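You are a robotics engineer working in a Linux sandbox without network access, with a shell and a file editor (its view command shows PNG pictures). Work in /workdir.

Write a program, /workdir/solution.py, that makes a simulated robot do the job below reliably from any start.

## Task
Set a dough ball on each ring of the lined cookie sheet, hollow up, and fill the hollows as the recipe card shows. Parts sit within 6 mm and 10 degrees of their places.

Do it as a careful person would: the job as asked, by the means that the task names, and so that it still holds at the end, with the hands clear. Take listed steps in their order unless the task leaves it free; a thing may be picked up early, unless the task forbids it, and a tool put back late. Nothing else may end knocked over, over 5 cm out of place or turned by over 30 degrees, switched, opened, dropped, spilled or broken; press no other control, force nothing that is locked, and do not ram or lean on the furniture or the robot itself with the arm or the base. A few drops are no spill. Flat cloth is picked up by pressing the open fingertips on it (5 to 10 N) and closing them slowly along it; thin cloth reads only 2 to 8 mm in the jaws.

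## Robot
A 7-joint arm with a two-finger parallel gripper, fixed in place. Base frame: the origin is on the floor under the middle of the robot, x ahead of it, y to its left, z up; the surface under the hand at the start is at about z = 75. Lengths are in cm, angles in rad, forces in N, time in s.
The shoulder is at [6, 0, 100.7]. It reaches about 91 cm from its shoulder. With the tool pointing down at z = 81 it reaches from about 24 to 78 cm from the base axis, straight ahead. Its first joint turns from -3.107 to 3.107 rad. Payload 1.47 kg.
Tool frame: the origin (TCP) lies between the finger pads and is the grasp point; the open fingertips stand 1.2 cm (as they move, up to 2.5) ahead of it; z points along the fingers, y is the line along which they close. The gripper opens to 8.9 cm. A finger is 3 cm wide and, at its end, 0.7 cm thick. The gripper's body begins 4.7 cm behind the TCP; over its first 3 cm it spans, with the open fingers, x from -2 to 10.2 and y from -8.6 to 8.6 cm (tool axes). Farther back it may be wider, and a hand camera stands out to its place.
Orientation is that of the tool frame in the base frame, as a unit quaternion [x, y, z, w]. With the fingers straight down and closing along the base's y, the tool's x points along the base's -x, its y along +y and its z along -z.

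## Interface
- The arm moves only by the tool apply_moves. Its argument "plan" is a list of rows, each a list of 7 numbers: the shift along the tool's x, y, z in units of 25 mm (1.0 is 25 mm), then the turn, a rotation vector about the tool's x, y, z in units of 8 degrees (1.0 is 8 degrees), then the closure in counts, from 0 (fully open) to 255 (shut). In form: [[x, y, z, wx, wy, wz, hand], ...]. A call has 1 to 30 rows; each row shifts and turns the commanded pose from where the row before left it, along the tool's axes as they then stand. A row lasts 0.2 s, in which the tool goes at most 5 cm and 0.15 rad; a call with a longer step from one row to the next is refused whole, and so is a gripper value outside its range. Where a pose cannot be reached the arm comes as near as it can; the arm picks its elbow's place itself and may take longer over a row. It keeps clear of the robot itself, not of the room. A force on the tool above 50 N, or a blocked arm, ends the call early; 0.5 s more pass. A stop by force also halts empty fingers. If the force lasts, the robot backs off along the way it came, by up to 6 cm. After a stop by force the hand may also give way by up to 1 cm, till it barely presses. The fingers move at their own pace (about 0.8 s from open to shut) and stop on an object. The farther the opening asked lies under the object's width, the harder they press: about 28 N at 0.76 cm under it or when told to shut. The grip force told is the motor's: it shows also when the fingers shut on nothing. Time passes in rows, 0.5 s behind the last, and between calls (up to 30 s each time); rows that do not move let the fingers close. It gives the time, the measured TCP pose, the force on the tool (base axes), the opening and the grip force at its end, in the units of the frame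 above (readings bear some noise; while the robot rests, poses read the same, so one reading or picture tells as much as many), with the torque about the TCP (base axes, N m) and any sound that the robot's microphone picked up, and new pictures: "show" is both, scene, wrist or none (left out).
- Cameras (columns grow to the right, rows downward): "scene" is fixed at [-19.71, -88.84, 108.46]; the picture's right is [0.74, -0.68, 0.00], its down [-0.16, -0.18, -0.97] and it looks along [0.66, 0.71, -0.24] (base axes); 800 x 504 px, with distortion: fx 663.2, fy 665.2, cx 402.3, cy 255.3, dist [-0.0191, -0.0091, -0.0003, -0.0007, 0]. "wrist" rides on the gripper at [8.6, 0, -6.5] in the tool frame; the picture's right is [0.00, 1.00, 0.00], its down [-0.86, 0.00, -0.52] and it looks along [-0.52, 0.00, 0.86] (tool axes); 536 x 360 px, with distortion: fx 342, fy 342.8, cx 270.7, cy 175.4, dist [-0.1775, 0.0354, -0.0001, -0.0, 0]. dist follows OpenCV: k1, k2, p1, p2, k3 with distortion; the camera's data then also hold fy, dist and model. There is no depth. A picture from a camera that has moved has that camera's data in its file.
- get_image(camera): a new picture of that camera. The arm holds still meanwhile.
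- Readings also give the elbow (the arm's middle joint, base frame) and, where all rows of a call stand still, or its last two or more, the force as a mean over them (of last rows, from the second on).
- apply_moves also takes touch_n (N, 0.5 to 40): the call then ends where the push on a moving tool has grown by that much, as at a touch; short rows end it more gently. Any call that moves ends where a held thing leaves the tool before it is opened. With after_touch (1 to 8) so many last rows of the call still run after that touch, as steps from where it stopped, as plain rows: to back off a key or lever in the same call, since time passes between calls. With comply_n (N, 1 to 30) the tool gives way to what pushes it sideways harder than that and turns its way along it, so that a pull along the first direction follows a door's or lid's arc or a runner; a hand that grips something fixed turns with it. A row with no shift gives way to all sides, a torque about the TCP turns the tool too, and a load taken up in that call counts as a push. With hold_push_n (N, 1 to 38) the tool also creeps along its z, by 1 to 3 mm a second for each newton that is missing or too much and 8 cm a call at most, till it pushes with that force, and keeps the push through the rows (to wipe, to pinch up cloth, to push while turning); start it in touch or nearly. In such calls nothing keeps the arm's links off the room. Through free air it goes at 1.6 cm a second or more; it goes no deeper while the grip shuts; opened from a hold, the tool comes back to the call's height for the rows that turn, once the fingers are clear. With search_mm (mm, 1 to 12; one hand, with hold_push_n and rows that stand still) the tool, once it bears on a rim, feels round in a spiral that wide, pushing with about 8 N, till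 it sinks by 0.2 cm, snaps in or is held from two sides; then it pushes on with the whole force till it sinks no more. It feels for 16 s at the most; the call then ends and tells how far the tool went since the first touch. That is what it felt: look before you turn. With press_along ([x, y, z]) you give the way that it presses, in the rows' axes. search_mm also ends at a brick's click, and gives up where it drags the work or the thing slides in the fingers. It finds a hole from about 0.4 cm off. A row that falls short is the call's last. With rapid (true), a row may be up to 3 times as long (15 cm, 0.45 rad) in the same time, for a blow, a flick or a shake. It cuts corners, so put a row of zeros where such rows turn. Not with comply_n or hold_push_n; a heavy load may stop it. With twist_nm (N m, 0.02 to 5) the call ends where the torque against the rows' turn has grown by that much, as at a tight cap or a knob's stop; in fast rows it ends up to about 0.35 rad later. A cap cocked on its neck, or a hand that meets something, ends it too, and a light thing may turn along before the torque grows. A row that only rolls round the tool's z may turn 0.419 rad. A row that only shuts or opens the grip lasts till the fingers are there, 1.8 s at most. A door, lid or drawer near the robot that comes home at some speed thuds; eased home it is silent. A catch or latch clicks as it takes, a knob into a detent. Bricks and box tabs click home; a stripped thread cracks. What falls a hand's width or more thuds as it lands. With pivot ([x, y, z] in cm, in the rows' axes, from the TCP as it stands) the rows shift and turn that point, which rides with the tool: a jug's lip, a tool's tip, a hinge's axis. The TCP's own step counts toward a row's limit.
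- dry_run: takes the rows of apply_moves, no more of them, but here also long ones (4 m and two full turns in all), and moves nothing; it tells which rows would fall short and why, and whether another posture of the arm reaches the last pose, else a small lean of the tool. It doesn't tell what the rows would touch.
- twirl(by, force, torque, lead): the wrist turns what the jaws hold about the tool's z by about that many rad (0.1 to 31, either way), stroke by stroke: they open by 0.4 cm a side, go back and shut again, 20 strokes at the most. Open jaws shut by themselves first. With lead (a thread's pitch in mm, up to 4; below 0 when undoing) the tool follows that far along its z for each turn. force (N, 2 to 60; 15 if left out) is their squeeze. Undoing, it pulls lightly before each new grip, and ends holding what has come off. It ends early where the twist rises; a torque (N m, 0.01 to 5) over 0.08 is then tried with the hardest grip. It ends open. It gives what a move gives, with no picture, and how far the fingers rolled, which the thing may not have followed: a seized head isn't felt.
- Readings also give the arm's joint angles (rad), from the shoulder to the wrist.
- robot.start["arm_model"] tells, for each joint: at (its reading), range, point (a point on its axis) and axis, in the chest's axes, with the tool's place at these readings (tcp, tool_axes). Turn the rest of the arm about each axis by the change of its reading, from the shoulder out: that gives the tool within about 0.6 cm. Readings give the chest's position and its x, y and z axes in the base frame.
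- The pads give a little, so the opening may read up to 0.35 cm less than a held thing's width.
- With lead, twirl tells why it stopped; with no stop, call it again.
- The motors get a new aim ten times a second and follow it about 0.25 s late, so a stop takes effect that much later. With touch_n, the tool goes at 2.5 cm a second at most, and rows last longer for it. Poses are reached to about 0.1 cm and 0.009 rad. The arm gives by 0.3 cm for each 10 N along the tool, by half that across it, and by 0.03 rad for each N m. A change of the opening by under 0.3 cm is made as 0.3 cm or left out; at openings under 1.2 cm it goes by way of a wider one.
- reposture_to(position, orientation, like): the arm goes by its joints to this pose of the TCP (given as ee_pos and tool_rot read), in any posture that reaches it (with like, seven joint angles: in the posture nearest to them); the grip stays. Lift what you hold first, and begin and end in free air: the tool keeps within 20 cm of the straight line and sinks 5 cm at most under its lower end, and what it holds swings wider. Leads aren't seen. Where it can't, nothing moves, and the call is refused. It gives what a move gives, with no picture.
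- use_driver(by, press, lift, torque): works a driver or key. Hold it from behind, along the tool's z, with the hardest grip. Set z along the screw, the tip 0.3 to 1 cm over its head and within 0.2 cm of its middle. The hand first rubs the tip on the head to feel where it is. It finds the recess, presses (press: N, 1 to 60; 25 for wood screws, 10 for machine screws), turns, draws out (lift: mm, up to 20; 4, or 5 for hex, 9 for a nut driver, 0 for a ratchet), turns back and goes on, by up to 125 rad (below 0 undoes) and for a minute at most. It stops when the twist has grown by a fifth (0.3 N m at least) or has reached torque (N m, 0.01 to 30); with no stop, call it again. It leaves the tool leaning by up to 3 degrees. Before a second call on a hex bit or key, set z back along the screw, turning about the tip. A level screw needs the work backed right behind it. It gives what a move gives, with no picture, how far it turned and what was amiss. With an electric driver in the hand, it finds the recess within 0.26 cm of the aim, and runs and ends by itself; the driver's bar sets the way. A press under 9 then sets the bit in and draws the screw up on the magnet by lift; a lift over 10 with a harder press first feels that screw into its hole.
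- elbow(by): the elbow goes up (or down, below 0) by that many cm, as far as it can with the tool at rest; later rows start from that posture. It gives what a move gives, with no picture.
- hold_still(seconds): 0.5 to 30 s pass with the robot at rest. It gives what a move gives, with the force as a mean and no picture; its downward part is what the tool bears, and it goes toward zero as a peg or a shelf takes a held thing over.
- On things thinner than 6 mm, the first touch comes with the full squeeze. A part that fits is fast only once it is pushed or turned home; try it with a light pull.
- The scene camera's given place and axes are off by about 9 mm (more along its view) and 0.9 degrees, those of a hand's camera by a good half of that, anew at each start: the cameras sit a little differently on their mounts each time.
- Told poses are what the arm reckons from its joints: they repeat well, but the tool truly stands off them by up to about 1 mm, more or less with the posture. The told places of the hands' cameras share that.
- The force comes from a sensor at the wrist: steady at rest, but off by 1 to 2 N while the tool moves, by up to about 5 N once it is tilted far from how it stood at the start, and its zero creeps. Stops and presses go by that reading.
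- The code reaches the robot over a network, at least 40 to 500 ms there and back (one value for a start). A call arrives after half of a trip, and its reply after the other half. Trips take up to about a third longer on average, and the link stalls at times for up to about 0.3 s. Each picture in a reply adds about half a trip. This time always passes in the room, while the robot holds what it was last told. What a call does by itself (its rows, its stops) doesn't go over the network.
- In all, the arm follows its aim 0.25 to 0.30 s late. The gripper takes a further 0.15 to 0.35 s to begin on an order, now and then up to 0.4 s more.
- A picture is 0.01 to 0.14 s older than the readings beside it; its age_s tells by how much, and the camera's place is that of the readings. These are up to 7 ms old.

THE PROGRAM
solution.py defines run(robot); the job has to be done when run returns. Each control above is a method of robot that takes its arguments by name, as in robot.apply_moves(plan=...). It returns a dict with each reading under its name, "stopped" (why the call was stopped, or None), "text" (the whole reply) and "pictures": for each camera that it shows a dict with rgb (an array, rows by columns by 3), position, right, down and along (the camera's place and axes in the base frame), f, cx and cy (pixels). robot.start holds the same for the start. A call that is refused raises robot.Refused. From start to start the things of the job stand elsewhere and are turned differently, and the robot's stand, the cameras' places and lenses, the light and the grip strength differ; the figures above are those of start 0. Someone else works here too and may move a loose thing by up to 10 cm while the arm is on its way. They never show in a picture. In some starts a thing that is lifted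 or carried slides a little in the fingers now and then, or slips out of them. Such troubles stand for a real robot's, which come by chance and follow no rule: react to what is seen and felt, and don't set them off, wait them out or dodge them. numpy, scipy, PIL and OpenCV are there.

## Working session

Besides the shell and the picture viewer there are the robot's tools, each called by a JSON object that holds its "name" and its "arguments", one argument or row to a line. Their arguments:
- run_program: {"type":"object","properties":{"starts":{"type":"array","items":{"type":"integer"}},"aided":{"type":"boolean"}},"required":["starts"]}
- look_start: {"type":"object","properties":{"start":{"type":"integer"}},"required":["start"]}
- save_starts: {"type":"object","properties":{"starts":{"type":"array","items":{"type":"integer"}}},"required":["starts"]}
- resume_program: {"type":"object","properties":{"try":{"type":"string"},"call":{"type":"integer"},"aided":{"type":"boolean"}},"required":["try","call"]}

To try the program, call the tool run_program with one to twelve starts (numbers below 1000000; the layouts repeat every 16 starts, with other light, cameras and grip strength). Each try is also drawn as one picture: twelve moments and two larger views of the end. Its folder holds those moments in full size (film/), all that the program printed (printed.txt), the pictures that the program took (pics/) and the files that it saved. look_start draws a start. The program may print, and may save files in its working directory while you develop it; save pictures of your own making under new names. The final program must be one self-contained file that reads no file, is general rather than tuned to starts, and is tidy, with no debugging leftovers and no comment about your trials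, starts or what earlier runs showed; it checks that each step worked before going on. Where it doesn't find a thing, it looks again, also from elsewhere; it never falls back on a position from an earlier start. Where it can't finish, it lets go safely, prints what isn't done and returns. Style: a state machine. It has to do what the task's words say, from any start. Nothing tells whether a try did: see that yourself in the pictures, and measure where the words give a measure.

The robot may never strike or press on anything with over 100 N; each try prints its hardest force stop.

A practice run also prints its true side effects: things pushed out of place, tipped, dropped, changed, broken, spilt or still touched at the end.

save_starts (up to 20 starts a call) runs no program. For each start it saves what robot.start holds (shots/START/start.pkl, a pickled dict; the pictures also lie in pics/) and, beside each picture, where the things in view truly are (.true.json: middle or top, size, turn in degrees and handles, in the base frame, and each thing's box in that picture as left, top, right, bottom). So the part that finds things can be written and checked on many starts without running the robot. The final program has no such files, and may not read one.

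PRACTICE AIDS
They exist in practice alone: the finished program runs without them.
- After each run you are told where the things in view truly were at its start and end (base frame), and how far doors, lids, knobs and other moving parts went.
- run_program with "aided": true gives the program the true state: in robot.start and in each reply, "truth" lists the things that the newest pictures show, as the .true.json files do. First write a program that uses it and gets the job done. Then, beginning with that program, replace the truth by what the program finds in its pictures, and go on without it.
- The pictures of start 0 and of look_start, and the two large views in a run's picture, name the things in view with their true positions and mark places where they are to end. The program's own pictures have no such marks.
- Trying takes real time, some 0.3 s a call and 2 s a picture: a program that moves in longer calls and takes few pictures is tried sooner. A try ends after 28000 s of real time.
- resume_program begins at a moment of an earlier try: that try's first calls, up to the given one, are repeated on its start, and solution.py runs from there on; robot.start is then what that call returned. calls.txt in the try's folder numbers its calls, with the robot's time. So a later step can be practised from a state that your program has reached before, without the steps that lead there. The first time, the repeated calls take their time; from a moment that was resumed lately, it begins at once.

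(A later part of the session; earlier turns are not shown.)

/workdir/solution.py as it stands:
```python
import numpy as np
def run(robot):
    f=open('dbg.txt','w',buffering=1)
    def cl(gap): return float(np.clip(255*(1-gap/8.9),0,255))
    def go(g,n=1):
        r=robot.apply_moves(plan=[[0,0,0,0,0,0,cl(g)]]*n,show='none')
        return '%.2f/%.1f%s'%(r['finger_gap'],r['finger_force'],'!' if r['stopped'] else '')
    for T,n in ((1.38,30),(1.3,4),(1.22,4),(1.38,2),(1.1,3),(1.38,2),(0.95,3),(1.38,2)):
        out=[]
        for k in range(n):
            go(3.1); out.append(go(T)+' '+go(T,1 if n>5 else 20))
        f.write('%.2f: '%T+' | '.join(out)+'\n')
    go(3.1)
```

```bash
cd /workdir && cat src/c_things.py src/d_plan.py
```

```text
# ---------------------------------------------------------------- dough balls and fillings

@dataclass(frozen=True)
class Kind:
    """A spheroid, cut flat at half_height and widest a little under its middle (belly), and its colour.

    The colour is lightness, redness and blueness, each with its spread; crispness is how round it must look.
    """
    name: str
    radius: float
    pole: float
    half_height: float
    tone: tuple
    spread: tuple
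    belly: float = 0.0
    crispness: float = 0.0
    closings: tuple = (1.26, 1.1)
    margins: tuple = (0.7, 0.5, 0.35)

    @property
    def hold(self):
        return self.closings[0]

    def likeness(self, tones):
        squares = ((tones - np.float32(self.tone)) / np.float32(self.spread)) ** 2
        return np.exp(-0.5 * np.sum(squares * squares, -1))

    def size_ratio(self, offsets, axis):
        """Under 1 for points inside the body, 1 on its skin."""
        along = offsets @ axis
        across = np.sum(offsets ** 2, -1) - along ** 2
        return np.sqrt(np.maximum(across / self.radius ** 2 + ((along + self.belly) / self.pole) ** 2,
                                  (along / self.half_height) ** 2))


DOUGH = Kind("dough ball", 2.165, 1.94, 1.2, (-1.9, 0.31, 0.0), (0.95, 0.2, 0.2), belly=0.145,
             closings=(3.5, 3.25, 3.0), margins=(0.7, 0.5, 0.3))
HAZELNUT = Kind("hazelnut", 0.8, 0.8, 0.8, (-0.6, 0.19, -0.31), (0.75, 0.17, 0.19), crispness=0.35)
CHERRY = Kind("cherry", 0.86, 0.86, 0.86, (-1.5, 1.05, 0.22), (1.0, 0.42, 0.3), crispness=0.4,
              closings=(1.38, 1.22))
WHITE_DROP = Kind("white drop", 0.87, 0.87, 0.87, (-0.15, -0.05, 0.06), (0.75, 0.13, 0.16), crispness=0.56)
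FILLINGS = (HAZELNUT, CHERRY, WHITE_DROP)


@dataclass(eq=False)
class Thing:
    kind: Kind
    centre: np.ndarray
    axis: np.ndarray = field(default_factory=UP.copy)
    fit: float = 0.0
    views: list = field(default_factory=list)
    misses: list = field(default_factory=list)
    slack: float = 0.42
    doubted: bool = False
    confirmed: bool = False

    @property
    def top(self):
        return self.centre[2] + self.kind.half_height + (self.kind.radius - self.kind.half_height) * np.sin(self.tilt)

    @property
    def tilt(self):
        return np.arccos(min(1.0, abs(self.axis[2])))


def grazing(kind, offsets, rays, axis):
    """The least size ratio along rays that pass the centre at these offsets."""
    steps = np.linspace(-1, 1, 41 if kind is DOUGH else 1)[:, None] * (kind.radius - kind.half_height) * 1.3
    return kind.size_ratio(offsets[:, None] + steps * rays[:, None], axis).min(1)


def across_sight(view, centre, count):
    """The line of sight to a point and unit spokes square to it."""
    sight = unit(centre - view.place)
    first = unit(np.cross(view.axes[:, 1], sight))
    angles = np.linspace(0, 2 * np.pi, count, endpoint=False)[:, None]
    return sight, np.cos(angles) * first + np.sin(angles) * np.cross(sight, first)


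def outline(view, thing, reach):
    """Rays through the thing's edge, sought within reach of the expected one, and how many were in view."""
    kind = thing.kind
    sight, spokes = across_sight(view, thing.centre, 40)
    pixel = np.linalg.norm(thing.centre - view.place) / view.focal[0]
    expected = kind.pole / grazing(kind, spokes * kind.pole, np.tile(sight, (40, 1)), thing.axis)
    count = int(np.ceil(2 * reach / pixel)) + 5
    shifts = np.arange(-count, count + 1) * pixel / 2
    pixels = view.project(thing.centre + spokes[:, None] * (expected[:, None] + shifts)[..., None])
    tones, colours = sample(view.tones, pixels), sample(view.rgb / view.liner, pixels)
    slope = np.linalg.norm(ndimage.gaussian_filter1d(colours, 1.6, axis=1, order=1), axis=-1)
    like = kind.likeness(tones)
    inside, outside = like[:, :-10], like[:, 10:]
    change = np.clip(inside - outside, 0, 1) + (0.02 if kind is DOUGH else 0.15)
    score = slope[:, 5:-5] * change * np.exp(-0.5 * (shifts[5:-5] / reach) ** 2)
    rows = np.arange(len(spokes))
    best = score.argmax(1) + 5
    nearby = best[:, None] + np.arange(-3, 4)
    weight = np.maximum(slope[rows[:, None], nearby] - 0.5 * slope[rows, best][:, None], 0) + 1e-9
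    edge = np.sum(pixels[rows[:, None], nearby] * weight[..., None], 1) / weight.sum(1)[:, None]
    shown = sample(view.free, pixels[:, count - 4:count + 5]).min(1) > 0.99
    good = shown & (sample(view.free, edge) > 0.99) & (slope[rows, best] > 0.004)
    if kind is DOUGH:
        good &= change[rows, best - 5] > 0.2
    return (view.rays(edge[good]) if good.any() else np.zeros((0, 3))), int(shown.sum())


def fitted(thing, views, spread=(3.0, 3.0, 1.0), tilt_spread=0.0, reaches=(0.45, 0.25, 0.15)):
    """The thing moved to where its outline fits these views; fit is the share of the outline that agrees.

    spread (by coordinate) and tilt_spread tell how far its place and axis may be off.
    """
    kind, start, x = thing.kind, thing, np.zeros(5)
    noise = 0.07 if kind is DOUGH else 0.05
    first = unit(np.cross(start.axis, (0.6, 0.8, 0.01)))
    swings = np.array([first, np.cross(start.axis, first)])

    def posed(x):
        return start.centre + x[:3] * spread, turned(tilt_spread * x[3:] @ swings) @ start.axis

    for reach in reaches:
        edges = [outline(view, thing, reach * kind.radius) for view in views]
        rays = np.concatenate([found for found, _ in edges])
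        if len(rays) < 12:
            return Thing(kind, start.centre, start.axis, 0.0, views)
        origins = np.concatenate([np.tile(view.place, (len(found), 1)) for view, (found, _) in zip(views, edges)])

        def misses(x):
            centre, axis = posed(x)
            offsets = origins - centre
            offsets -= rays * np.sum(offsets * rays, 1)[:, None]
            return np.linalg.norm(offsets, axis=1) * (1 - 1 / grazing(kind, offsets, rays, axis))

        def errors(x):
            scaled = misses(x) / noise
            return np.r_[np.sign(scaled) * np.sqrt(np.log1p(scaled ** 2)) * 0.7, x]

        x = least_squares(errors, x, max_nfev=25).x
        agree = np.sum(np.abs(misses(x)) < 2.2 * noise) / max(sum(shown for _, shown in edges), 20)
        thing = Thing(kind, *posed(x), agree, views)
    return thing


def body_tones(view, centre, radius):
    """The tones that a view shows within this radius of a point."""
    spokes = across_sight(view, centre, 12)[1]
    points = centre + np.concatenate([spokes * radius * part for part in (0.35, 0.7, 1.0)])
    return sample(view.tones, view.project(points[view.sees(points)])) if view.sees(points).any() else np.zeros((0, 3))


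def showing(views, centre, radius):
    """The views in which most of such a body is to be seen."""
    return [v for v in views if v.sees(centre) and v.sees(centre + radius * across_sight(v, centre, 12)[1]).mean() > 0.6]


def distinct(things, least):
    kept = []
    for thing in sorted(things, key=lambda t: -t.fit):
        if all(np.linalg.norm(thing.centre - other.centre) > least for other in kept):
            kept.append(thing)
    return kept


def find_dough(views, centre, half):
    """The dough balls in a square of the table."""
    grid = plane_grid(centre, half, 0.25, TABLE_Z + 2.0)
    disc = (np.hypot(*np.mgrid[-6:7, -6:7]) <= 6).astype(np.float32)
    total, weight = np.zeros(grid.shape[:2]), np.zeros(grid.shape[:2])
    for view in views:
        pixels = view.project(grid)
        free = sample(view.free, pixels)
        total += cv2.filter2D(sample(DOUGH.likeness(view.tones), pixels) * free, -1, disc / disc.sum())
        weight += cv2.filter2D(free, -1, disc / disc.sum())
    score = ndimage.gaussian_filter(total / np.maximum(weight, 0.7), 1.5)
    balls = []
    for index in peaks(score, 11, 0.4)[:24]:
        seen = showing(views, grid[index], DOUGH.radius)
        if seen:
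            ball = fitted(Thing(DOUGH, grid[index]), seen, tilt_spread=0.5)
            if ball.fit > 0.55 and TABLE_Z + 0.7 < ball.centre[2] < TABLE_Z + 5.0:
                balls.append(ball)
    return distinct(balls, 2.3)


def roundness(view, points):
    """How well the picture's edges run round a filling's outline at each of these points, up to 1."""
    smooth = cv2.GaussianBlur(view.tones, (0, 0), 0.8) * np.float32([1.0, 2.0, 2.0])
    gx, gy = (cv2.Sobel(smooth, -1, *d, scale=1 / 8) for d in ((1, 0), (0, 1)))
    cosine, sine, power = np.sum(gx * gx - gy * gy, 2), np.sum(2 * gx * gy, 2), np.sum(gx * gx + gy * gy, 2)
    gain = view.free / (power + 0.012 ** 2 + 2 * np.median(power))
    pixels = view.project(points)
    free = sample(view.free, pixels) > 0.99
    radius = np.linalg.norm(view.project(points + 0.83 * unit(np.cross(points - view.place, view.axes[:, 1]))) - pixels, axis=-1)
    level = np.round(np.log(np.clip(radius, 5, 40)) / 0.1)
    score = np.zeros(points.shape[:-1])
    for step in np.unique(level[free]):
        size = np.exp(0.1 * step)
        half = int(size * 1.3 + 2)
        y, x = np.mgrid[-half:half + 1, -half:half + 1]
        ring = np.exp(-((np.hypot(x, y) - size) / (0.6 + 0.08 * size)) ** 2)
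        ring, twice = ring / ring.sum(), 2 * np.arctan2(y, x)
        match = cv2.filter2D(cosine * gain, -1, ring * np.cos(twice)) + cv2.filter2D(sine * gain, -1, ring * np.sin(twice))
        here = free & (level == step)
        score[here] = sample(match, pixels[here])
    return score, free


def filling_kind(views, centre):
    """The filling whose colour these views show at a point, and how much of that colour they show."""
    tones = np.concatenate([body_tones(view, centre, 0.5) for view in views])
    shares = [kind.likeness(tones).mean() if len(tones) else 0.0 for kind in FILLINGS]
    return FILLINGS[int(np.argmax(shares))], max(shares)


def find_fillings(views, centre, half, heights=(0.8, 1.2, 1.6), expected=False):
    """The fillings in a square of the table, their centres at about these heights over it.

    Where one is expected, its height is taken as known and a fainter outline will do.
    """
    spread, strictness, least_apart = (0.02, 0.7, 0.5) if expected else (0.4, 1.0, 1.2)
    grid = np.stack([plane_grid(centre, half, 0.15, TABLE_Z + height) for height in heights])
    scores, frees = zip(*(roundness(view, grid) for view in views))
    score = np.sum(scores, 0) / np.maximum(np.sum(frees, 0), min(len(views), 1.5))
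    found = []
    for index in peaks(score, (2 * len(heights), 9, 9), 0.2)[:30]:
        seen = showing(views, grid[index], 0.85)
        kind, share = filling_kind(seen, grid[index]) if seen else (None, 0.0)
        if share > 0.3 and score[index] > strictness * kind.crispness:
            thing = fitted(Thing(kind, grid[index]), seen, (1.0, 1.0, spread), reaches=(0.35, 0.25))
            if thing.fit > 0.45:
                found.append(thing)
    return distinct(found, least_apart)


@dataclass
class Slab:
    """A rectangle on the table, as an obstacle. With a wall it is hollow, like the sheet's rim."""
    centre: np.ndarray
    axes: np.ndarray
    half: np.ndarray
    top: float
    wall: float = np.inf

    def distance(self, points):
        """How far points lie outside it as seen from above; below 0 over it."""
        past = np.abs((points - self.centre) @ self.axes.T) - self.half
        outside = np.linalg.norm(np.maximum(past, 0), axis=-1) + np.minimum(past.max(-1), 0)
        return np.maximum(outside, -outside - self.wall)


def find_platter(views, centre, half):
    """The blue platter in a square of the table, or None."""
    step = 0.1
    grid = plane_grid(centre, half, step, PLATTER_Z)
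    blue, seen = np.zeros(grid.shape[:2]), np.zeros(grid.shape[:2])
    for view in views:
        pixels = view.project(grid)
        tones, free = sample(view.tones, pixels), sample(view.free, pixels) > 0.99
        blue += free & (tones[..., 2] - tones[..., 1] > 0.15) & (tones[..., 0] > -1.0)
        seen += free
    mask = cv2.morphologyEx(((blue > 0.55 * seen) & (seen > 1)).astype(np.uint8), cv2.MORPH_OPEN, np.ones((21, 21)))
    best, most = None, 100.0
    for contour in cv2.findContours(mask, cv2.RETR_EXTERNAL, cv2.CHAIN_APPROX_SIMPLE)[0]:
        corners = cv2.boxPoints(cv2.minAreaRect(contour))[:, ::-1] * step
        sides = np.pad(np.diff(corners[:3], axis=0), ((0, 0), (0, 1)))
        size, area = np.linalg.norm(sides, axis=1), cv2.contourArea(contour) * step ** 2
        if area > max(most, 0.88 * size.prod()) and size.max() < 26:
            best, most = Slab(grid[0, 0] + (*corners.mean(0), 0), unit(sides), size / 2 + 0.1, PLATTER_Z), area
    return best


def find_board(views, sheet, balls):
    """The board, as the rectangle of its size with the clearest edges near the balls that lie on it, or None."""
    raised = np.array([ball.centre for ball in balls if abs(ball.centre[2] - BOARD_Z - DOUGH.half_height) < 0.2])
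    if len(raised) < 3:
        return None
    step, half = 0.2, np.array([14.0, 10.0])
    span, (wide, deep) = np.arange(-26, 26, step), np.round(half / step).astype(int)
    flat = np.stack(np.meshgrid(span, span, indexing="ij"), -1)
    middle, best, most = at_height(raised.mean(0), BOARD_Z), None, 0.0
    for turn in np.radians(np.arange(-16, 16.1, 1.0)):
        axes = Sheet(middle, sheet.facing + turn).axes
        grid = middle + flat @ axes
        edges, seen = np.zeros((2,) + grid.shape[:2]), np.full(grid.shape[:2], 0.5)
        for view in views:
            pixels = view.project(grid)
            free, light = sample(view.free, pixels) > 0.99, sample(view.tones, pixels)[..., 0]
            edges += np.minimum(np.abs(np.gradient(light)), 0.05) * (free & (light > -1.2))
            seen += free
        ends = ndimage.uniform_filter1d(edges[0] / seen, 2 * deep, axis=1)
        sides = ndimage.uniform_filter1d(edges[1] / seen, 2 * wide, axis=0)
        score = np.roll(ends, wide, 0) + np.roll(ends, -wide, 0) + np.roll(sides, deep, 1) + np.roll(sides, -deep, 1)
        spread = (raised - middle) @ axes.T
        score *= np.all((flat > spread.max(0) - half - 0.4) & (flat < spread.min(0) + half + 0.4), -1)
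        if score.max() > most:
            best, most = Slab(grid[np.unravel_index(score.argmax(), score.shape)], axes, half + 0.2, BOARD_Z), score.max()
    return best


# ---------------------------------------------------------------- the card

CARD_PITCH = 5.1


def printed_fillings(view):
    """The middles of the light or red spots that a view shows inside brown rings."""
    light, red = view.tones[..., 0], view.tones[..., 1]
    brown = ((light < -1.1) & (red > 0.03) & (red < 0.62) & (view.free > 0)).astype(np.uint8)
    contours, tree = cv2.findContours(brown, cv2.RETR_CCOMP, cv2.CHAIN_APPROX_NONE)
    spots = []
    for i, contour in enumerate(contours):
        if tree[0, i, 3] >= 0 and len(contour) > 15:
            edge = contour[:, 0].astype(float)
            middle, ellipse = edge.mean(0), cv2.fitEllipse(contour)[1]
            oval = abs(cv2.contourArea(contour) / (np.pi / 4 * np.prod(ellipse) + 1) - 1) < 0.15
            if oval and sample(brown.astype(np.float32), middle + 1.3 * (edge - middle)).mean() > 0.8:
                spots.append(middle)
    return np.array(spots).reshape(-1, 2)


def read_card(view, sheet):
    """The filling for each ring, as the card behind the sheet shows it, and the ground the card takes; or None."""
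    spots = printed_fillings(view)
    if len(spots) < len(PATTERN):
        return None
    spots = spots[np.argsort(np.linalg.norm(spots - np.median(spots, 0), axis=1))[:len(PATTERN)]]
    right, away = sheet.axes
    upward, rays = unit(UP + 0.6 * away), view.rays(spots)
    flat = rays @ np.column_stack([right, upward]) / (rays @ np.cross(upward, right))[:, None]
    along = np.linalg.svd(flat - flat.mean(0))[2][0]
    along *= np.sign(along[0])
    rows = np.split(np.argsort(flat @ (along[1], -along[0])), (3, 7))
    order = np.concatenate([row[np.argsort(flat[row] @ along)] for row in rows])
    mapping = cv2.findHomography(flat[order], PATTERN)[0]
    if mapping is None or np.abs(cv2.perspectiveTransform(flat[order][None], mapping)[0] - PATTERN).max() > 0.1:
        return None
    tones = sample(view.tones, spots[order][:, None] + 2.0 * direction(np.arange(6.0))[:, :2])
    shares = np.array([kind.likeness(np.median(tones, 1)) for kind in FILLINGS])
    if np.any(shares.max(0) < 0.1 + 2 * np.sort(shares, 0)[-2]):
        return None
    local = view.local_rays(spots[order])
    _, turn, shift = cv2.solvePnP(np.pad(PATTERN * CARD_PITCH, ((0, 0), (0, 1))), local[:, :2] / local[:, 2:],
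                                  np.eye(3), None, flags=cv2.SOLVEPNP_SQPNP)
    across, slope, _ = (view.axes @ turned(turn)).T
    foot = on_plane(view.place + view.axes @ shift[:, 0], slope, TABLE_Z)
    axes = np.array([unit(at_height(across, 0)), unit(np.cross(UP, across))])
    return [FILLINGS[i] for i in shares.argmax(0)], Slab(foot + 6 * axes[1], axes, np.array([13.0, 6.0]), TABLE_Z + 20)

# ---------------------------------------------------------------- planning a grip

BACK_LINE = 14.0        # behind this line, counted from the sheet's middle, stand the card and other tall things
HOVER = 6.0
SWINGS = np.arange(-5.9, -0.3, 0.08)
HAND_BODY = np.array([(x, side * y, z) for side in (-1, 1) for x, y, z in
                      ((-2, 7.5, -4.7), (2, 7.5, -4.7), (10.2, 4.5, -4.7), (12, 4.5, -8), (-4.5, 3, -12))])


@dataclass
class Grip:
    """The pose in which the fingers shut or open, their opening when clear, and the thing in the tool frame."""
    pose: Pose
    gap: float
    offset: np.ndarray
    room: float
    cost: float


def finger_points(gap):
    """Points on the ends and outer sides of both fingers, in the tool frame."""
    tip, inner = tip_length(gap), gap / 2
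    return np.array([(x, side * (inner + out), tip - back) for side in (-1, 1) for x in np.linspace(-1.5, 1.5, 5)
                     for out, back in ((0, 0), (0.75, 0), (0.75, 1.3), (1.5, 2.6))])


class Surroundings:
    """What the hand has to keep clear of near one spot."""

    def __init__(self, spot, sheet, slabs, things, floor):
        self.sheet, self.floor = sheet, floor
        size = np.array([16.1, 11.1])
        slabs = [Slab(sheet.centre, sheet.axes, size, LINER_Z), Slab(sheet.centre, sheet.axes, size, RIM_Z, 1.2), *slabs]
        self.slabs = [slab for slab in slabs if slab is not None and slab.distance(spot) < 7]
        self.things = [thing for thing in things if apart(thing.centre, spot) < 9]

    def room(self, points):
        """How far points stay from it all. Height counts threefold, since it is known better."""
        z = points[..., 2]
        room = 3 * (z - self.floor)
        for slab in self.slabs:
            room = np.minimum(room, np.maximum(slab.distance(points), 3 * (z - slab.top)))
        for thing in self.things:
            room = np.minimum(room, np.maximum(apart(points, thing.centre) - thing.kind.radius, 3 * (z - thing.top)))
        return room

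    def body_cost(self, points):
        """The price of bringing the hand's body low, among the tall things or near the robot's column."""
        intrusion = np.maximum.reduce([self.sheet.local(points)[..., 1] - BACK_LINE + 1.0,
                                       14.0 - apart(points, np.zeros(3)),
                                       4 * (TABLE_Z + 5.0 - points[..., 2])])
        return 0.3 * np.maximum(intrusion, 0).max(-1) ** 2


def plan_grip(centre, kind, seats, axes, around, now, shunned=()):
    """The best pose for the fingers about a thing whose middle is at centre, or None if none is in reach.

    seats lists (the thing's middle in the tool frame, a price). axes holds the thing's axis in the tool frame and
    in the room, or is None if its tilt does not matter. Headings near the shunned ones cost more.
    """
    out = azimuth(centre)
    headings = out + SWINGS
    upright = np.array([Pose(centre, heading).axes for heading in headings])
    options = [np.tile(lean_toward(out, amount), (len(headings), 1)) for amount in (0, 0.08, 0.16, 0.24, 0.32, 0.42, -0.2)]
    if axes is not None:
        swing = np.cross(upright @ axes[0], axes[1])
        level = unit(swing) * np.arcsin(np.linalg.norm(swing, axis=1, keepdims=True).clip(0, 1))
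        options += [part * level for part in (0.3, 0.5, 0.7, 1.0) if np.abs(level).max() > 0.02]
    base = 0.04 * np.abs(headings - now.heading)
    for heading in shunned:
        base = base + 6 * np.exp(-(wrapped(2 * (headings - heading)) / 0.7) ** 2)
    best = None
    for leans in options:
        tools = Rotation.from_rotvec(leans).as_matrix() @ upright
        price = base + 2 * np.linalg.norm(leans, axis=1)
        if axes is not None:
            price = price + 6 * np.arccos(np.clip(tools @ axes[0] @ axes[1], -1, 1))
        if best is not None and price.min() > best.cost:
            continue
        reachable = np.array([all(Pose(centre - 2 * tool[:, 2] + rise * UP, heading, lean).in_reach() for rise in (0, HOVER))
                              for tool, heading, lean in zip(tools, headings, leans)])
        price = np.where(reachable, price, np.inf)
        for (offset, seat_price), margin in product(seats, kind.margins):
            gap = 2 * (kind.radius + margin)
            points = np.concatenate([finger_points(gap), finger_points(kind.hold), HAND_BODY]) - offset
            points = centre + points @ tools.transpose(0, 2, 1)
            room = np.minimum(around.room(points[:, :-len(HAND_BODY)]).min(1), margin - 0.1)
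            cost = price + seat_price + 16 * np.maximum(0.55 - room, 0) ** 2 + around.body_cost(points[:, -len(HAND_BODY):])
            i = cost.argmin()
            if cost[i] < (np.inf if best is None else best.cost):
                best = Grip(Pose(centre - tools[i] @ offset, headings[i], leans[i]), gap, offset, room[i], cost[i])
    return best


def pick_seats(kind):
    """The places between the fingers where a thing may be taken, each with its price."""
    tip = tip_length(kind.hold)
    if kind is DOUGH:
        return [(np.array([0.0, 0.0, tip - depth]), 4 * (0.65 - depth)) for depth in (0.65, 0.5, 0.35, 0.2)]
    return [(np.array([x, 0.0, tip - depth]), 0.9 * x * x + 12 * (0.45 - depth) ** 2)
            for x in (0, -0.35, 0.35, -0.7, 0.7, -1.0, 1.0) for depth in (0.45, 0.3, 0.15, -0.1)]
```

```bash
cd /workdir && cat src/e_job.py; cat hooks.py build.sh
```

```text
# ---------------------------------------------------------------- what lies on the table

RINGS = range(len(PATTERN))
SEATED_Z = LINER_Z + DOUGH.half_height
RIDE = 1.4              # from a ball's middle up to that of the filling in its hollow
MOST_MISSES = 6


class Table:
    """What is known of the table, and which thing should go where next."""

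    def __init__(self, sheet):
        self.sheet = sheet
        self.recipe = self.card = self.platter = self.board = None
        self.things = []
        self.vacated = []

    @property
    def balls(self):
        return [t for t in self.things if t.kind is DOUGH]

    def on_sheet(self, thing):
        return np.all(np.abs(self.sheet.local(thing.centre)) < (15.2, 10.2))

    def ball_on(self, ring):
        """The dough ball that sits on this ring as it should, or None."""
        return next((t for t in self.balls if apart(t.centre, self.sheet.rings[ring]) < t.slack
                     and t.centre[2] < SEATED_Z + 0.3), None)

    def rider(self, ball, within=1.8):
        """The filling that lies on this ball, or None."""
        return ball and next((t for t in self.things if t.kind is not DOUGH and apart(t.centre, ball.centre) < within), None)

    def filling_on(self, ring):
        """The filling that lies in this ring's hollow as it should, or None."""
        filling = self.rider(self.ball_on(ring), 0.45)
        if filling and filling.kind is self.recipe[ring] and apart(filling.centre, self.sheet.rings[ring]) < 0.48:
            return filling
        return None

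    def hollow(self, ring):
        return at_height((2 * self.ball_on(ring).centre + self.sheet.rings[ring]) / 3, SEATED_Z + RIDE)

    def resting_heights(self, thing):
        """The heights that a thing's middle could have here, lying flat."""
        if thing.kind is not DOUGH:
            under = [ball.centre[2] + RIDE for ball in self.balls if apart(ball.centre, thing.centre) < 1.8]
            if under:
                return under
        grounds = [LINER_Z]
        if not self.on_sheet(thing):
            edges = [(slab.distance(thing.centre), slab.top) for slab in (self.platter, self.board) if slab]
            grounds = [top for edge, top in edges if edge < 0.6] + [TABLE_Z] * all(edge > 0.1 for edge, _ in edges)
            grounds += [BOARD_Z] * (self.board is None) + [PLATTER_Z] * (self.platter is None)
        return [z + min(thing.kind.half_height, 0.8 if thing.kind is not DOUGH else np.inf) for z in grounds]

    def settle(self, thing):
        """Fit a thing anew as lying flat, where its height says that it does; False if it cannot be real."""
        z = min(self.resting_heights(thing), key=lambda z: abs(z - thing.centre[2]))
        off = abs(z - thing.centre[2])
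        if off < 0.2 and thing.tilt < 0.6 if thing.kind is DOUGH else off < 0.75:
            flat = fitted(Thing(thing.kind, at_height(thing.centre, z)), thing.views, (1.0, 1.0, 0.005), reaches=(0.25, 0.15))
            thing.centre, thing.axis = flat.centre, UP
            return True
        return self.sheet.local(thing.centre)[1] < BACK_LINE - 2

    def update(self, views, right_away, half):
        """Note anew what lies in a square of the table."""
        centre, reach = self.sheet.point(right_away), half * np.abs(self.sheet.axes[0]).sum()

        def inside(thing):
            return np.abs(self.sheet.local(thing.centre) - right_away).max() < half

        balls = find_dough(views, centre, reach)
        riders = [t for ball in balls for t in find_fillings(views, ball.centre, 1.5, (ball.centre[2] + RIDE - TABLE_Z,))]
        fillings = distinct(riders + find_fillings(views, centre, reach), 1.2)
        self.platter = find_platter(views, centre, 26) or self.platter
        self.board = self.board or find_board(views, self.sheet, balls)
        before, self.things = self.things, [t for t in self.things if not inside(t)]
        for thing in balls + fillings:
            if inside(thing) and self.card.distance(thing.centre) > 0.3 and self.settle(thing):
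                for old in before:
                    if old.kind is thing.kind and apart(old.centre, thing.centre) < thing.kind.radius:
                        thing.misses, thing.confirmed = old.misses, old.doubted
                        self.things = [t for t in self.things if t is not old]
                self.things.append(thing)

    def surroundings(self, spot, thing, floor=TABLE_Z):
        return Surroundings(spot, self.sheet, (self.platter, self.board, self.card),
                            [t for t in self.things if t is not thing], floor)

    def plan_pick(self, thing, now):
        on_board = thing.kind is DOUGH and thing.centre[2] > TABLE_Z + 1.38 and not self.on_sheet(thing)
        around = self.surroundings(thing.centre, thing, BOARD_Z if on_board else TABLE_Z)
        return plan_grip(thing.centre, thing.kind, pick_seats(thing.kind), None, around, now, thing.misses)

    def plan_place(self, thing, grip, goal, now):
        axes = (grip.pose.axes.T @ thing.axis, UP) if thing.kind is DOUGH else None
        if goal[2] > SEATED_Z + DOUGH.half_height:
            fingertips_below = tip_length(thing.kind.hold) - grip.offset[2]
            goal = at_height(goal, max(goal[2], SEATED_Z + DOUGH.half_height + fingertips_below))
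        return plan_grip(goal, thing.kind, [(grip.offset, 0.0)], axes, self.surroundings(goal, thing), now)

    def parking(self, kind):
        """A place that such a thing was taken from and that is free now, or None."""
        free = [at for was, at in self.vacated if (was is DOUGH) == (kind is DOUGH)
                and all(apart(at, t.centre) > kind.radius + t.kind.radius + 1.5 for t in self.things)]
        return min(free, key=lambda at: apart(at, self.sheet.point((0, -4))), default=None)

    def reluctance(self, thing):
        """Things that were missed before, or that lie among the tall things, come last."""
        return 20 * len(thing.misses) + 100 * (self.sheet.local(thing.centre)[1] > BACK_LINE - 1)

    def next_move(self, now):
        """The next thing to move and the place for its middle; either is None if it is not known."""
        balls = [t for t in self.balls if t not in map(self.ball_on, RINGS) and len(t.misses) < MOST_MISSES]
        settled = [*map(self.filling_on, RINGS), *(self.rider(ball, 0.9) for ball in balls)]
        fillings = [t for t in self.things if t.kind is not DOUGH and t not in settled and len(t.misses) < MOST_MISSES]
        bare = [ring for ring in RINGS if not self.ball_on(ring)]
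        empty = [ring for ring in RINGS if ring not in bare and not self.rider(self.ball_on(ring))]
        for stray in filter(self.on_sheet, fillings):
            return self.clear_stray(stray, empty, now)
        return self.next_ball(balls, bare) if bare else self.next_filling(fillings, empty)

    def next_ball(self, balls, bare):
        """The nearest ball, for the ring it almost sits on, or else for the farthest, so as to pass over no ball."""
        if not balls:
            return None, None
        rings = self.sheet.rings
        ball = min(balls, key=lambda t: apart(t.centre, rings[bare]).min() + self.reluctance(t))
        rider = self.rider(ball)
        bare = [ring for ring in bare if rider and self.recipe[ring] is rider.kind] or bare
        gaps = apart(ball.centre, rings[bare])
        return ball, at_height(rings[bare[gaps.argmin() if self.on_sheet(ball) else gaps.argmax()]], SEATED_Z)

    def next_filling(self, fillings, empty):
        """A filling for the empty hollow that is nearest to them all, so as to pass over no other empty one."""
        pairs = [(t, ring) for t in fillings for ring in empty if t.kind is self.recipe[ring]]
        if not pairs:
            return None, None
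        middle = np.mean([t.centre for t in fillings], 0)
        thing, ring = min(pairs, key=lambda p: apart(self.sheet.rings[p[1]], middle) - p[0].fit + self.reluctance(p[0]))
        return thing, self.hollow(ring)

    def clear_stray(self, stray, empty, now):
        """Take a filling off the liner or out of a wrong place on a ball, first moving a ball that hems it in."""
        grip = self.plan_pick(stray, now)
        near = [ball for ball in self.balls if 1.8 < apart(ball.centre, stray.centre) < 5.5]
        if near and (grip is None or grip.room < 0.15 or grip.cost > 4.5):
            return min(near, key=lambda t: apart(t.centre, stray.centre)), self.parking(DOUGH)
        own = [ring for ring in RINGS if self.rider(self.ball_on(ring)) is stray]
        rings = [ring for ring in own + empty if self.recipe[ring] is stray.kind]
        if not rings:
            return stray, self.parking(stray.kind)
        return stray, self.hollow(min(rings, key=lambda ring: apart(self.sheet.rings[ring], stray.centre)))

    def not_done(self):
        return [f"ring {ring + 1} lacks its {self.recipe[ring].name if self.ball_on(ring) else 'dough ball'}"
                for ring in RINGS if not self.filling_on(ring)]


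# ---------------------------------------------------------------- the job

CARRY_Z = TABLE_Z + 7.3
CLEAR_Z = TABLE_Z + 18.0
HIGH_Z = TABLE_Z + 33.0
TOUCH = 3.0
FIRM = 2.5              # a fainter squeeze lets the fingers chatter on a light thing

# Viewpoints: where to look (to the right and away, from the middle), the camera's height, its swing and pitch.
CALIBRATION_VIEWS = ((((0, 0), 36, -0.35), ((0, -2), 32, -1.9)),
                     (((0, -6), 15, -3.0, CAMERA_PITCH), ((-6, -3), 15, -2.0, CAMERA_PITCH),
                      ((7, -3), 15, -1.2, CAMERA_PITCH), ((0, 0), 15, -0.25, CAMERA_PITCH)))
SCAN_VIEWS = (((0, -3), 34, -0.3), ((-7, 0), 27, -1.3), ((7, 0), 27, -1.8), ((0, 3), 32, -3.0), ((6, 0), 27, -4.6))


class State(Enum):
    FIND_SHEET = auto()
    CALIBRATE = auto()
    READ_CARD = auto()
    SURVEY = auto()
    CHOOSE = auto()
    APPROACH = auto()
    GRASP = auto()
    CARRY = auto()
    SET_DOWN = auto()
    CHECK = auto()
    SEARCH = auto()
    INSPECT = auto()
    RECOVER = auto()
    FINISH = auto()


MOST_VISITS = {State.FIND_SHEET: 4, State.READ_CARD: 3, State.SURVEY: 4, State.SEARCH: 30, State.INSPECT: 6, State.RECOVER: 8}


class Job:
    """The state machine. Each state is a method that returns the next state."""

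    def __init__(self, robot):
        self.arm = Arm(robot)
        self.table = None
        self.thing = self.goal = self.grip = self.place = None
        self.holding = self.inspected = False
        self.held_up_in = None
        self.visits = dict.fromkeys(State, 0)

    def run(self):
        state = State.FIND_SHEET
        while state is not None:
            self.visits[state] += 1
            if self.visits[state] > MOST_VISITS.get(state, 100):
                state = State.FINISH
            try:
                state = getattr(self, state.name.lower())()
            except (Blocked, self.arm.robot.Refused) as trouble:
                print(f"Held up in {state.name}: {trouble}")
                if state is not State.RECOVER:
                    self.held_up_in = state
                state = None if state is State.FINISH else State.RECOVER

    # Moving and looking

    def way_to(self, goal):
        """Up, across and down to a pose; low down, the hand turns only in front of the tall things."""
        start = self.arm.pose
        z = max(start.point[2], goal.point[2])
        way = [start.at_z(z), goal.at_z(z)]
        if z > CLEAR_Z:
            way = [start.at_z(max(start.point[2], CLEAR_Z)), *(pose.drawn_in() for pose in way)]
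        if self.table and z < CLEAR_Z and abs(goal.heading - start.heading) > 0.4:
            sheet = self.table.sheet
            way[1:1] = [pose.shifted(-sheet.axes[1] * max(sheet.local(pose.point)[1], 0)) for pose in way]
        return way + [goal]

    def view_from(self, pose):
        """A picture from this pose, or from as near to it as the arm comes."""
        arm = self.arm
        if not arm.move(*self.way_to(pose), gap=None if self.holding else FULL_GAP) and arm.reading["stopped"]:
            raise Blocked(arm.reading["stopped"])
        return arm.look()

    def scan(self, right_away, half):
        """Look at a square of the table from several sides and note what lies there."""
        views = [self.view_from(viewpoint(self.table.sheet.point(np.add(right_away, shift)), height, swing))
                 for shift, height, swing in SCAN_VIEWS]
        self.table.update(views, right_away, half)
        return views

    def spot(self, view, thing):
        """The thing as a close view shows it at about its known place, or None."""
        if thing.kind is DOUGH:
            seen = fitted(Thing(DOUGH, thing.centre, thing.axis), [view], (1.0, 1.0, 0.02), 0.15 * (thing.tilt > 0))
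            return seen if seen.fit > 0.6 else None
        near = find_fillings([view], thing.centre, 1.2, (thing.centre[2] - TABLE_Z,), expected=True)
        return min((t for t in near if t.kind is thing.kind), key=lambda t: apart(t.centre, thing.centre), default=None)

    def lose(self, where):
        self.holding = False
        self.thing.centre, self.thing.doubted = at_height(where, self.thing.centre[2]), True
        return State.SEARCH

    def take_hold(self, kind):
        """Shut the fingers till they press with a few newtons; False if they find nothing."""
        for gap in kind.closings:
            if self.arm.gap < gap + 0.5:
                self.arm.set_gap(gap + 1.0)      # the fingers make no small steps
            self.arm.shut_to(gap)
            if self.arm.squeeze > FIRM:
                break
        return self.arm.squeeze > 1.2

    def still_held(self):
        """A faint squeeze is put to the test by shutting a little more."""
        if self.arm.squeeze < 0.8:
            self.arm.set_gap(max(self.arm.gap - 0.32, 1.22))
        return self.arm.squeeze >= 0.8

    def put_back(self):
        """Let go of the held thing where it was taken from."""
        arm, grip = self.arm, self.grip
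        arm.move(*self.way_to(grip.pose.shifted(3.0 * UP)))
        arm.move(grip.pose, step=0.2, touch=TOUCH)
        arm.set_gap(grip.gap)
        self.holding = False

    # The states

    def find_sheet(self):
        arm = self.arm
        arm.travel(arm.pose.at_z(max(arm.pose.point[2], HIGH_Z)))
        arm.reposture(viewpoint(SHOULDER + 43 * direction(0.0), 42, -0.35))
        for reach, bearing in product((43, 55), (0.0, 0.6, -0.6, 1.2, -1.2)):
            sheet, count = match_pattern(ring_centres(self.view_from(viewpoint(SHOULDER + reach * direction(bearing), 42, -0.35))))
            if count > 3.5:
                sheet, count = match_pattern(ring_centres(self.view_from(viewpoint(sheet.centre, 36, -0.35))))
            if count > 7.5:
                self.table = Table(sheet)
                return State.CALIBRATE
        return State.FINISH

    def calibrate(self):
        arm, table, views = self.arm, self.table, []
        for group in CALIBRATION_VIEWS:
            views += [self.view_from(viewpoint(table.sheet.point(at), *how)) for at, *how in group]
            sheet, mount, slack = calibrate(views, table.sheet, arm.mount)
            if slack > 2.5:
                return State.FIND_SHEET
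            table.sheet, arm.mount = sheet, mount
        for view in views:
            view.remount(arm.mount)
        arm.liner = liner_colour(views[:2], table.sheet)
        return State.READ_CARD

    def read_card(self):
        table = self.table
        for aside, back, z in product((0, -8, 8), (20, 26), (100, 96)):
            target = table.sheet.point((aside, 19))
            heading = min(table.sheet.facing, azimuth(target) - 0.3)
            pose = Pose(at_height(target - direction(heading) * back, z), heading, lean_toward(heading, 0.42))
            reading = read_card(self.view_from(pose), table.sheet)
            if reading:
                table.recipe, table.card = reading
                return State.SURVEY
        return State.FINISH

    def survey(self):
        first = self.visits[State.SURVEY] <= 2
        for right in (-34, 0, 32) if first else (-48, -22, 4, 30, 52):
            self.scan((right, -3 if first else 2), 18 if first else 20)
        return State.CHOOSE

    def search(self):
        right, away = self.table.sheet.local(self.thing.centre)
        self.scan((right, min(away, 6)), 15)
        return State.CHOOSE

    def choose(self):
        if not self.table.not_done():
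            return State.FINISH if self.inspected else State.INSPECT
        self.inspected = False
        self.thing, self.goal = self.table.next_move(self.arm.pose)
        return State.SURVEY if self.thing is None or self.goal is None else State.APPROACH

    def approach(self):
        arm, thing = self.arm, self.thing
        self.grip = self.table.plan_pick(thing, arm.pose)
        if self.grip is None:
            thing.misses.append(arm.pose.heading)
            return State.CHOOSE
        arm.travel(*self.way_to(self.grip.pose.shifted(HOVER * UP)), gap=self.grip.gap + 0.8)
        view = arm.look()
        seen = self.spot(view, thing)
        if seen is None or apart(seen.centre, thing.centre) > (0.6 if thing.kind is DOUGH else 0.9):
            return State.GRASP if thing.confirmed else self.lose(thing.centre)
        if thing.kind is not DOUGH:
            seen = fitted(thing, thing.views + [view], (1.0, 1.0, 0.01), reaches=(0.3, 0.2))
        thing.centre = seen.centre
        self.grip = self.table.plan_pick(thing, arm.pose) or self.grip
        return State.GRASP

    def grasp(self):
        arm, grip, thing = self.arm, self.grip, self.thing
        hover = grip.pose.shifted(HOVER * UP)
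        thing.confirmed = False
        arm.travel(*self.way_to(hover), grip.pose.shifted(3.2 * UP), step=1.5, gap=grip.gap)
        around = arm.move(grip.pose, step=0.2, touch=TOUCH)
        if not around:
            # The fingertips met something: take the thing from just above that, if they still reach its middle.
            stretch = tip_length(thing.kind.hold) - tip_length(grip.gap)
            short = arm.pose.point[2] + stretch + 0.1 - grip.pose.point[2]
            around = tip_length(thing.kind.hold) - grip.offset[2] - short > 0.1
            if around:
                arm.travel(grip.pose.shifted(short * UP))
                grip.offset = grip.offset + short * UP
        if around:
            self.holding = self.take_hold(thing.kind)
            if self.holding:
                if thing.tilt == 0 and not self.table.on_sheet(thing) and thing.centre[2] > PLATTER_Z + 0.5:
                    self.table.vacated.append((thing.kind, thing.centre))
                return State.CARRY
            arm.set_gap(grip.gap)
        thing.misses.append(grip.pose.heading)
        arm.travel(hover, step=1.0)
        return self.lose(thing.centre)

    def carry(self):
        arm, table, thing, grip = self.arm, self.table, self.thing, self.grip
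        self.place = table.plan_place(thing, grip, self.goal, arm.pose)
        z = max(CARRY_Z, grip.pose.point[2] + 1.5)
        arrived = arm.move(arm.pose.at_z(z), step=0.6)
        if arrived and self.still_held():
            arrived = arm.move(*self.way_to(self.place.pose.at_z(z)), step=2.0)
        if not self.still_held():
            return self.lose(arm.pose.point)
        if not arrived:
            return State.CARRY
        view = arm.look()
        if not lies_still(view, table.sheet):
            self.put_back()
            return State.FIND_SHEET
        expected = view.tool_point + view.tool_axes @ grip.offset
        held = fitted(Thing(thing.kind, expected), [view], (1.0, 1.0, 0.02), 0.5 * (thing.kind is DOUGH))
        slid = (held.centre - expected) @ view.tool_axes[:, 0]
        if held.fit > 0.7 and abs(slid) > 0.35:
            self.place.pose = self.place.pose.shifted(-0.7 * slid * self.place.pose.axes[:, 0])
        return State.SET_DOWN

    def set_down(self):
        arm, place, thing = self.arm, self.place, self.thing
        arm.travel(place.pose.at_z(arm.pose.point[2]))
        if arm.move(place.pose.shifted(1.0 * UP), step=0.3, touch=TOUCH):
            arm.move(place.pose, step=0.1, touch=TOUCH)
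        arm.set_gap(place.gap)
        self.holding = False
        rider = self.table.rider(thing) if thing.kind is DOUGH else None
        if rider:
            rider.centre, rider.views = self.goal + RIDE * UP, []
        thing.centre, thing.axis, thing.misses, thing.views = self.goal, UP, [], []
        arm.travel(arm.pose.shifted(2.5 * UP), step=0.7)
        return State.CHECK

    def check(self):
        arm, thing = self.arm, self.thing
        arm.travel(Pose(thing.centre + (2.0 + HOVER) * UP, arm.pose.heading), gap=7.0)
        seen = self.spot(arm.look(), thing)
        if seen is None:
            return self.lose(thing.centre)
        thing.centre, thing.views, thing.slack = seen.centre, seen.views, 0.3
        arm.raise_elbow()
        return State.CHOOSE

    def inspect(self):
        self.inspected = lies_still(self.scan((0, 0), 16)[0], self.table.sheet)
        return State.CHOOSE if self.inspected else State.FIND_SHEET

    def recover(self):
        arm = self.arm
        arm.move(arm.pose.shifted(4.0 * UP), step=0.5)
        if self.holding:
            return State.CARRY
        arm.move(arm.pose.at_z(max(arm.pose.point[2], HIGH_Z)))
        arm.reposture(viewpoint(SHOULDER + 43 * direction(azimuth(arm.pose.point)), 42, -1.5))
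        if self.held_up_in in (State.APPROACH, State.GRASP, State.SET_DOWN, State.CHECK):
            self.thing.misses.append(self.grip.pose.heading)
            return self.lose(self.thing.centre)
        return self.held_up_in

    def finish(self):
        arm, table = self.arm, self.table
        lacking = table.not_done() if table and table.recipe else ["the sheet or the card was not found"]
        for line in lacking:
            print(f"Not done: {line}.")
        if self.holding:
            self.put_back()
        arm.move(arm.pose.at_z(max(arm.pose.point[2], CLEAR_Z + 5)))


def run(robot):
    Job(robot).run()


# ======== development hooks ========
import pickle as _pk, time as _tm, traceback as _tb
_run = run
def run(robot):
    np.set_printoptions(suppress=True, precision=2, linewidth=200)
    f = open('dbg.txt', 'w', buffering=1)
    def log(*a): f.write(' '.join(str(x) for x in a) + '\n')
    LOG = []; EL = []; SQ = {}; TR = {}; cur = {'state': ''}
    def note_truth(rep):
        TR['last'] = rep.get('truth') or []
    class Proxy:
        Refused = robot.Refused; start = robot.start; n = 0
        def __getattr__(self, name):
            fn = getattr(robot, name)
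            def call(**k):
                rep = fn(**k); Proxy.n += 1
                if rep.get('elbow'): EL.append((round(rep['elbow'][2], 1), Proxy.n, rep.get('joint angles')))
                if name != 'get_image' and job.thing: SQ[job.thing.kind.name] = max(SQ.get(job.thing.kind.name, 0), rep['finger_force'])
                if name == 'get_image':
                    note_truth(rep); p = dict(rep['pictures'][k['camera']])
                    LOG.append(dict(tag=cur['state'], pic=p, gap=job.arm.gap, truth=rep.get('truth'), n=Proxy.n, info=info(), mount=job.arm.mount, liner=job.arm.liner))
                elif cur['state'] in ('grasp', 'carry', 'set_down', 'turn_over') or rep['stopped']:
                    log('     #%d' % Proxy.n, name[:5], len(k.get('plan', [])), 'ee', np.array(rep['ee_pos']), 'F', rep['contact_force'], 'gap', rep['finger_gap'], 'sq', rep['finger_force'], (rep['stopped'] or '')[:70], rep.get('sound') or '')
                return rep
            return call
    job = Job(Proxy())
    def info():
        t = job.thing
        return dict(sheet=job.table and (job.table.sheet.centre.copy(), job.table.sheet.facing), goal=job.goal, thing=t and (t.kind.name, t.centre.copy(), t.axis.copy()),
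                    grip=job.grip and (job.grip.offset, job.grip.pose.axes, job.grip.pose.point), things=[(t.kind.name, t.centre.copy()) for t in (job.table.things if job.table else [])])
    def nearest(t):
        c = [x for x in TR.get('last', []) if t.kind.name.split()[0] in x['name']]
        if not c: return ''
        x = min(c, key=lambda x: np.linalg.norm(t.centre - x['centre']))
        return 'err %s tilt %s' % (t.centre - x['centre'], x['tilt']) if np.linalg.norm(t.centre - x['centre']) < 3 else ''
    def wrap(name):
        fn = getattr(job, name)
        def go():
            cur['state'] = name; t0 = _tm.process_time(); nxt = fn(); t = job.thing; extra = ''
            if name in ('approach', 'check') and t: extra = '%s %s uv %s tilt %.0f goal %s off %.2f %s' % (t.kind.name, t.centre, job.table.sheet.local(t.centre), np.degrees(t.tilt), job.table.sheet.local(job.goal).round(1), apart(t.centre, job.goal), nearest(t))
            if name in ('approach', 'carry') and job.grip: g = job.grip if name == 'approach' else job.place; extra += ' | swing %.2f lean %.2f gap %.1f offs %s cost %.2f' % (g.pose.swing, np.linalg.norm(g.pose.lean), g.gap, g.offset, g.cost)
            if name in ('survey', 'search', 'inspect'): extra = ' '.join('%s(%.1f,%.1f,%.2f)' % (t.kind.name[0], *job.table.sheet.local(t.centre), t.centre[2]) for t in job.table.things) + ' N=%d' % len(job.table.things)
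            if name == 'calibrate': extra = '%s %s' % (job.table.sheet, job.arm.mount.round(4).tolist())
            if name == 'read_card': extra = job.table.recipe and ''.join(k.name[0] for k in job.table.recipe)
            if name != 'choose' or nxt is not State.APPROACH: log('#%d t=%.0f' % (Proxy.n, job.arm.reading['clock']), name.upper(), '->', nxt and nxt.name, '(%.1fs)' % (_tm.process_time() - t0), extra)
            return nxt
        setattr(job, name, go)
    for s in State: wrap(s.name.lower())
    try: job.run()
    except Exception:
        log(_tb.format_exc()); raise
    finally:
        log('elbow', min(EL), 'squeeze', SQ)
        log('visits', {k.name: v for k, v in job.visits.items()})
        _pk.dump(dict(log=LOG), open('log.pkl', 'wb'))
#!/bin/bash
cd /workdir
python - "$@" <<'P'
import glob,sys
s='\n'.join(open(f).read() for f in sorted(glob.glob('src/[a-y]_*.py')))
if 'final' not in sys.argv: s+=open('hooks.py').read()
open('solution.py','w').write(s)
P
python -c "import ast;ast.parse(open('/workdir/solution.py').read())"; python -m pyflakes solution.py 2>/dev/null
```

{"name": "resume_program", "arguments": {
  "try": "013_start6",
  "call": 310
}}

```text
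start 6: the program ran to its end; ended at 996 s after 151 calls; force stops 0; side effects: tp ball4 broken; tp ball8 broken; picture: runs/020_start6/film.png
truly, at the start (base frame, cm): lined cookie sheet middle [44.3, -25.0, 75.7], turned -90.0 degrees; thumbprint dough ball middle [29.2, 21.9, 76.9], turned -160.0 degrees; thumbprint dough ball middle [33.7, 12.0, 77.2], turned -41.0 degrees; thumbprint dough ball middle [33.9, 5.1, 77.2], turned 6.0 degrees; thumbprint dough ball middle [40.3, 19.1, 77.2], turned 53.0 degrees; thumbprint dough ball middle [33.5, -4.2, 77.2], turned -165.0 degrees; thumbprint dough ball middle [40.5, 12.2, 77.2], turned 147.0 degrees; thumbprint dough ball middle [40.8, 5.3, 77.2], turned -166.0 degrees; thumbprint dough ball middle [47.1, 19.2, 77.2], turned 100.0 degrees; thumbprint dough ball middle [47.4, -3.9, 77.2], turned 70.0 degrees; thumbprint dough ball middle [48.1, 3.2, 77.2], turned -70.0 degrees; hazelnut middle [33.8, -51.7, 76.6], turned 136.0 degrees; candied cherry middle [35.7, -66.1, 75.8], turned -152.0 degrees; white chocolate drop middle [48.3, -65.2, 75.8], turned -22.0 degrees; white chocolate drop middle [41.5, -61.4, 76.6], turned 13.0 degrees; hazelnut middle [47.8, -51.5, 75.7], turned -64.0 degrees
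truly, at the end (base frame, cm): lined cookie sheet middle [44.8, -31.3, 75.7], turned -88.0 degrees; thumbprint dough ball middle [29.0, 22.4, 76.7], turned -160.0 degrees; thumbprint dough ball middle [44.6, -27.4, 76.6], turned -38.0 degrees; thumbprint dough ball middle [51.2, -30.7, 76.6], turned 0.0 degrees; thumbprint dough ball middle [40.0, 19.4, 77.2], turned 53.0 degrees; thumbprint dough ball middle [35.4, -6.5, 76.8], turned -169.0 degrees; thumbprint dough ball middle [38.3, -31.3, 76.6], turned 131.0 degrees; thumbprint dough ball middle [45.0, -34.6, 76.6], turned -162.0 degrees; thumbprint dough ball middle [40.3, -13.7, 76.8], turned 105.0 degrees; thumbprint dough ball middle [45.2, -42.3, 76.6], turned 67.0 degrees; thumbprint dough ball middle [38.8, -38.8, 76.6], turned -74.0 degrees; hazelnut middle [34.2, -55.5, 76.6], turned 139.0 degrees; candied cherry middle [36.0, -68.3, 75.8], turned -142.0 degrees; white chocolate drop middle [48.3, -65.2, 75.8], turned -22.0 degrees; white chocolate drop middle [41.9, -64.4, 76.6], turned 13.0 degrees; hazelnut middle [47.8, -51.5, 75.7], turned -66.0 degrees
```

```bash
cd /workdir && cat $(ls -d runs/* | tail -1)/dbg.txt; cat runs/020_start6/printed.txt | head; sed -n 295,312p runs/013_start6/calls.txt | cut -c1-200; grep -n "CALIBRATE" runs/013_start6/dbg.txt
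```

```text
1.38: 1.40/0.2 1.40/0.0 | 1.40/0.0 1.40/0.1 | 1.40/0.0 1.40/0.0 | 1.40/0.0 1.40/0.1 | 1.40/0.1 1.40/0.1 | 1.40/0.0 1.40/0.0 | 1.40/0.0 1.40/0.0 | 1.40/0.0 1.40/0.1 | 1.40/0.0 1.40/0.0 | 1.40/0.1 1.40/0.0 | 1.40/0.0 1.40/0.0 | 1.40/0.0 1.40/0.0 | 1.40/0.0 1.40/0.2 | 1.40/0.1 1.40/0.0 | 1.40/0.1 1.40/0.0 | 1.40/0.0 1.40/0.0 | 1.40/0.1 1.40/0.1 | 1.40/0.1 1.40/0.0 | 1.40/0.1 1.40/0.0 | 1.40/0.1 1.40/0.0 | 1.40/0.1 1.40/0.1 | 1.40/0.0 1.40/0.0 | 1.40/0.1 1.40/0.1 | 1.40/0.1 1.40/0.1 | 1.40/0.1 1.40/0.0 | 1.40/0.0 1.40/0.1 | 1.40/0.1 1.40/0.1 | 1.40/0.1 1.40/0.2 | 1.40/0.1 1.40/0.1 | 1.40/0.1 1.40/0.0
1.30: 1.30/0.0 1.30/0.0 | 1.30/0.0 1.30/0.1 | 1.30/0.1 1.30/0.0 | 1.30/0.1 1.30/0.1
1.22: 1.19/0.1 1.19/0.1 | 1.19/0.0 1.19/0.1 | 1.19/0.1 1.19/0.0 | 1.19/0.0 1.19/0.2
1.38: 1.40/0.1 1.40/0.0 | 1.40/0.0 1.40/0.2
1.10: 1.08/0.1 1.08/0.1 | 1.08/0.2 1.08/0.1 | 1.08/0.1 1.08/0.1
1.38: 1.40/0.1 1.40/0.1 | 1.40/0.0 1.40/0.1
0.95: 0.97/0.1 0.97/0.0 | 0.97/0.0 0.97/0.0 | 0.94/0.1 0.94/0.0
1.38: 1.40/0.1 1.40/0.0 | 1.40/0.1 1.40/0.1
295 674.5 s apply_moves
296 675.6 s apply_moves
297 678.0 s apply_moves
298 682.0 s apply_moves
299 682.4 s get_image
300 683.8 s apply_moves
301 685.5 s apply_moves
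302 688.5 s apply_moves
303 690.2 s apply_moves
304 691.9 s apply_moves
305 693.8 s apply_moves
306 694.1 s get_image
307 698.0 s apply_moves
308 698.4 s get_image
309 701.4 s apply_moves
310 705.7 s apply_moves
311 707.7 s apply_moves
312 708.8 s apply_moves
1:#6 t=9 FIND_SHEET -> CALIBRATE (0.2s) 
2:#18 t=33 CALIBRATE -> READ_CARD (0.3s) Sheet(centre=array([ 44.22, -24.87,  75.4 ]), facing=np.float64(-0.0003584880224923011)) [0.0095, -0.1752, -0.6293, 0.0073, 0.0044, -0.0036]
338:visits {'FIND_SHEET': 1, 'CALIBRATE': 1, 'READ_CARD': 1, 'SURVEY': 1, 'CHOOSE': 24, 'APPROACH': 22, 'GRASP': 20, 'CARRY': 20, 'SET_DOWN': 20, 'CHECK': 20, 'SEARCH': 2, 'INSPECT': 1, 'RECOVER': 0, 'FINISH': 1}
```

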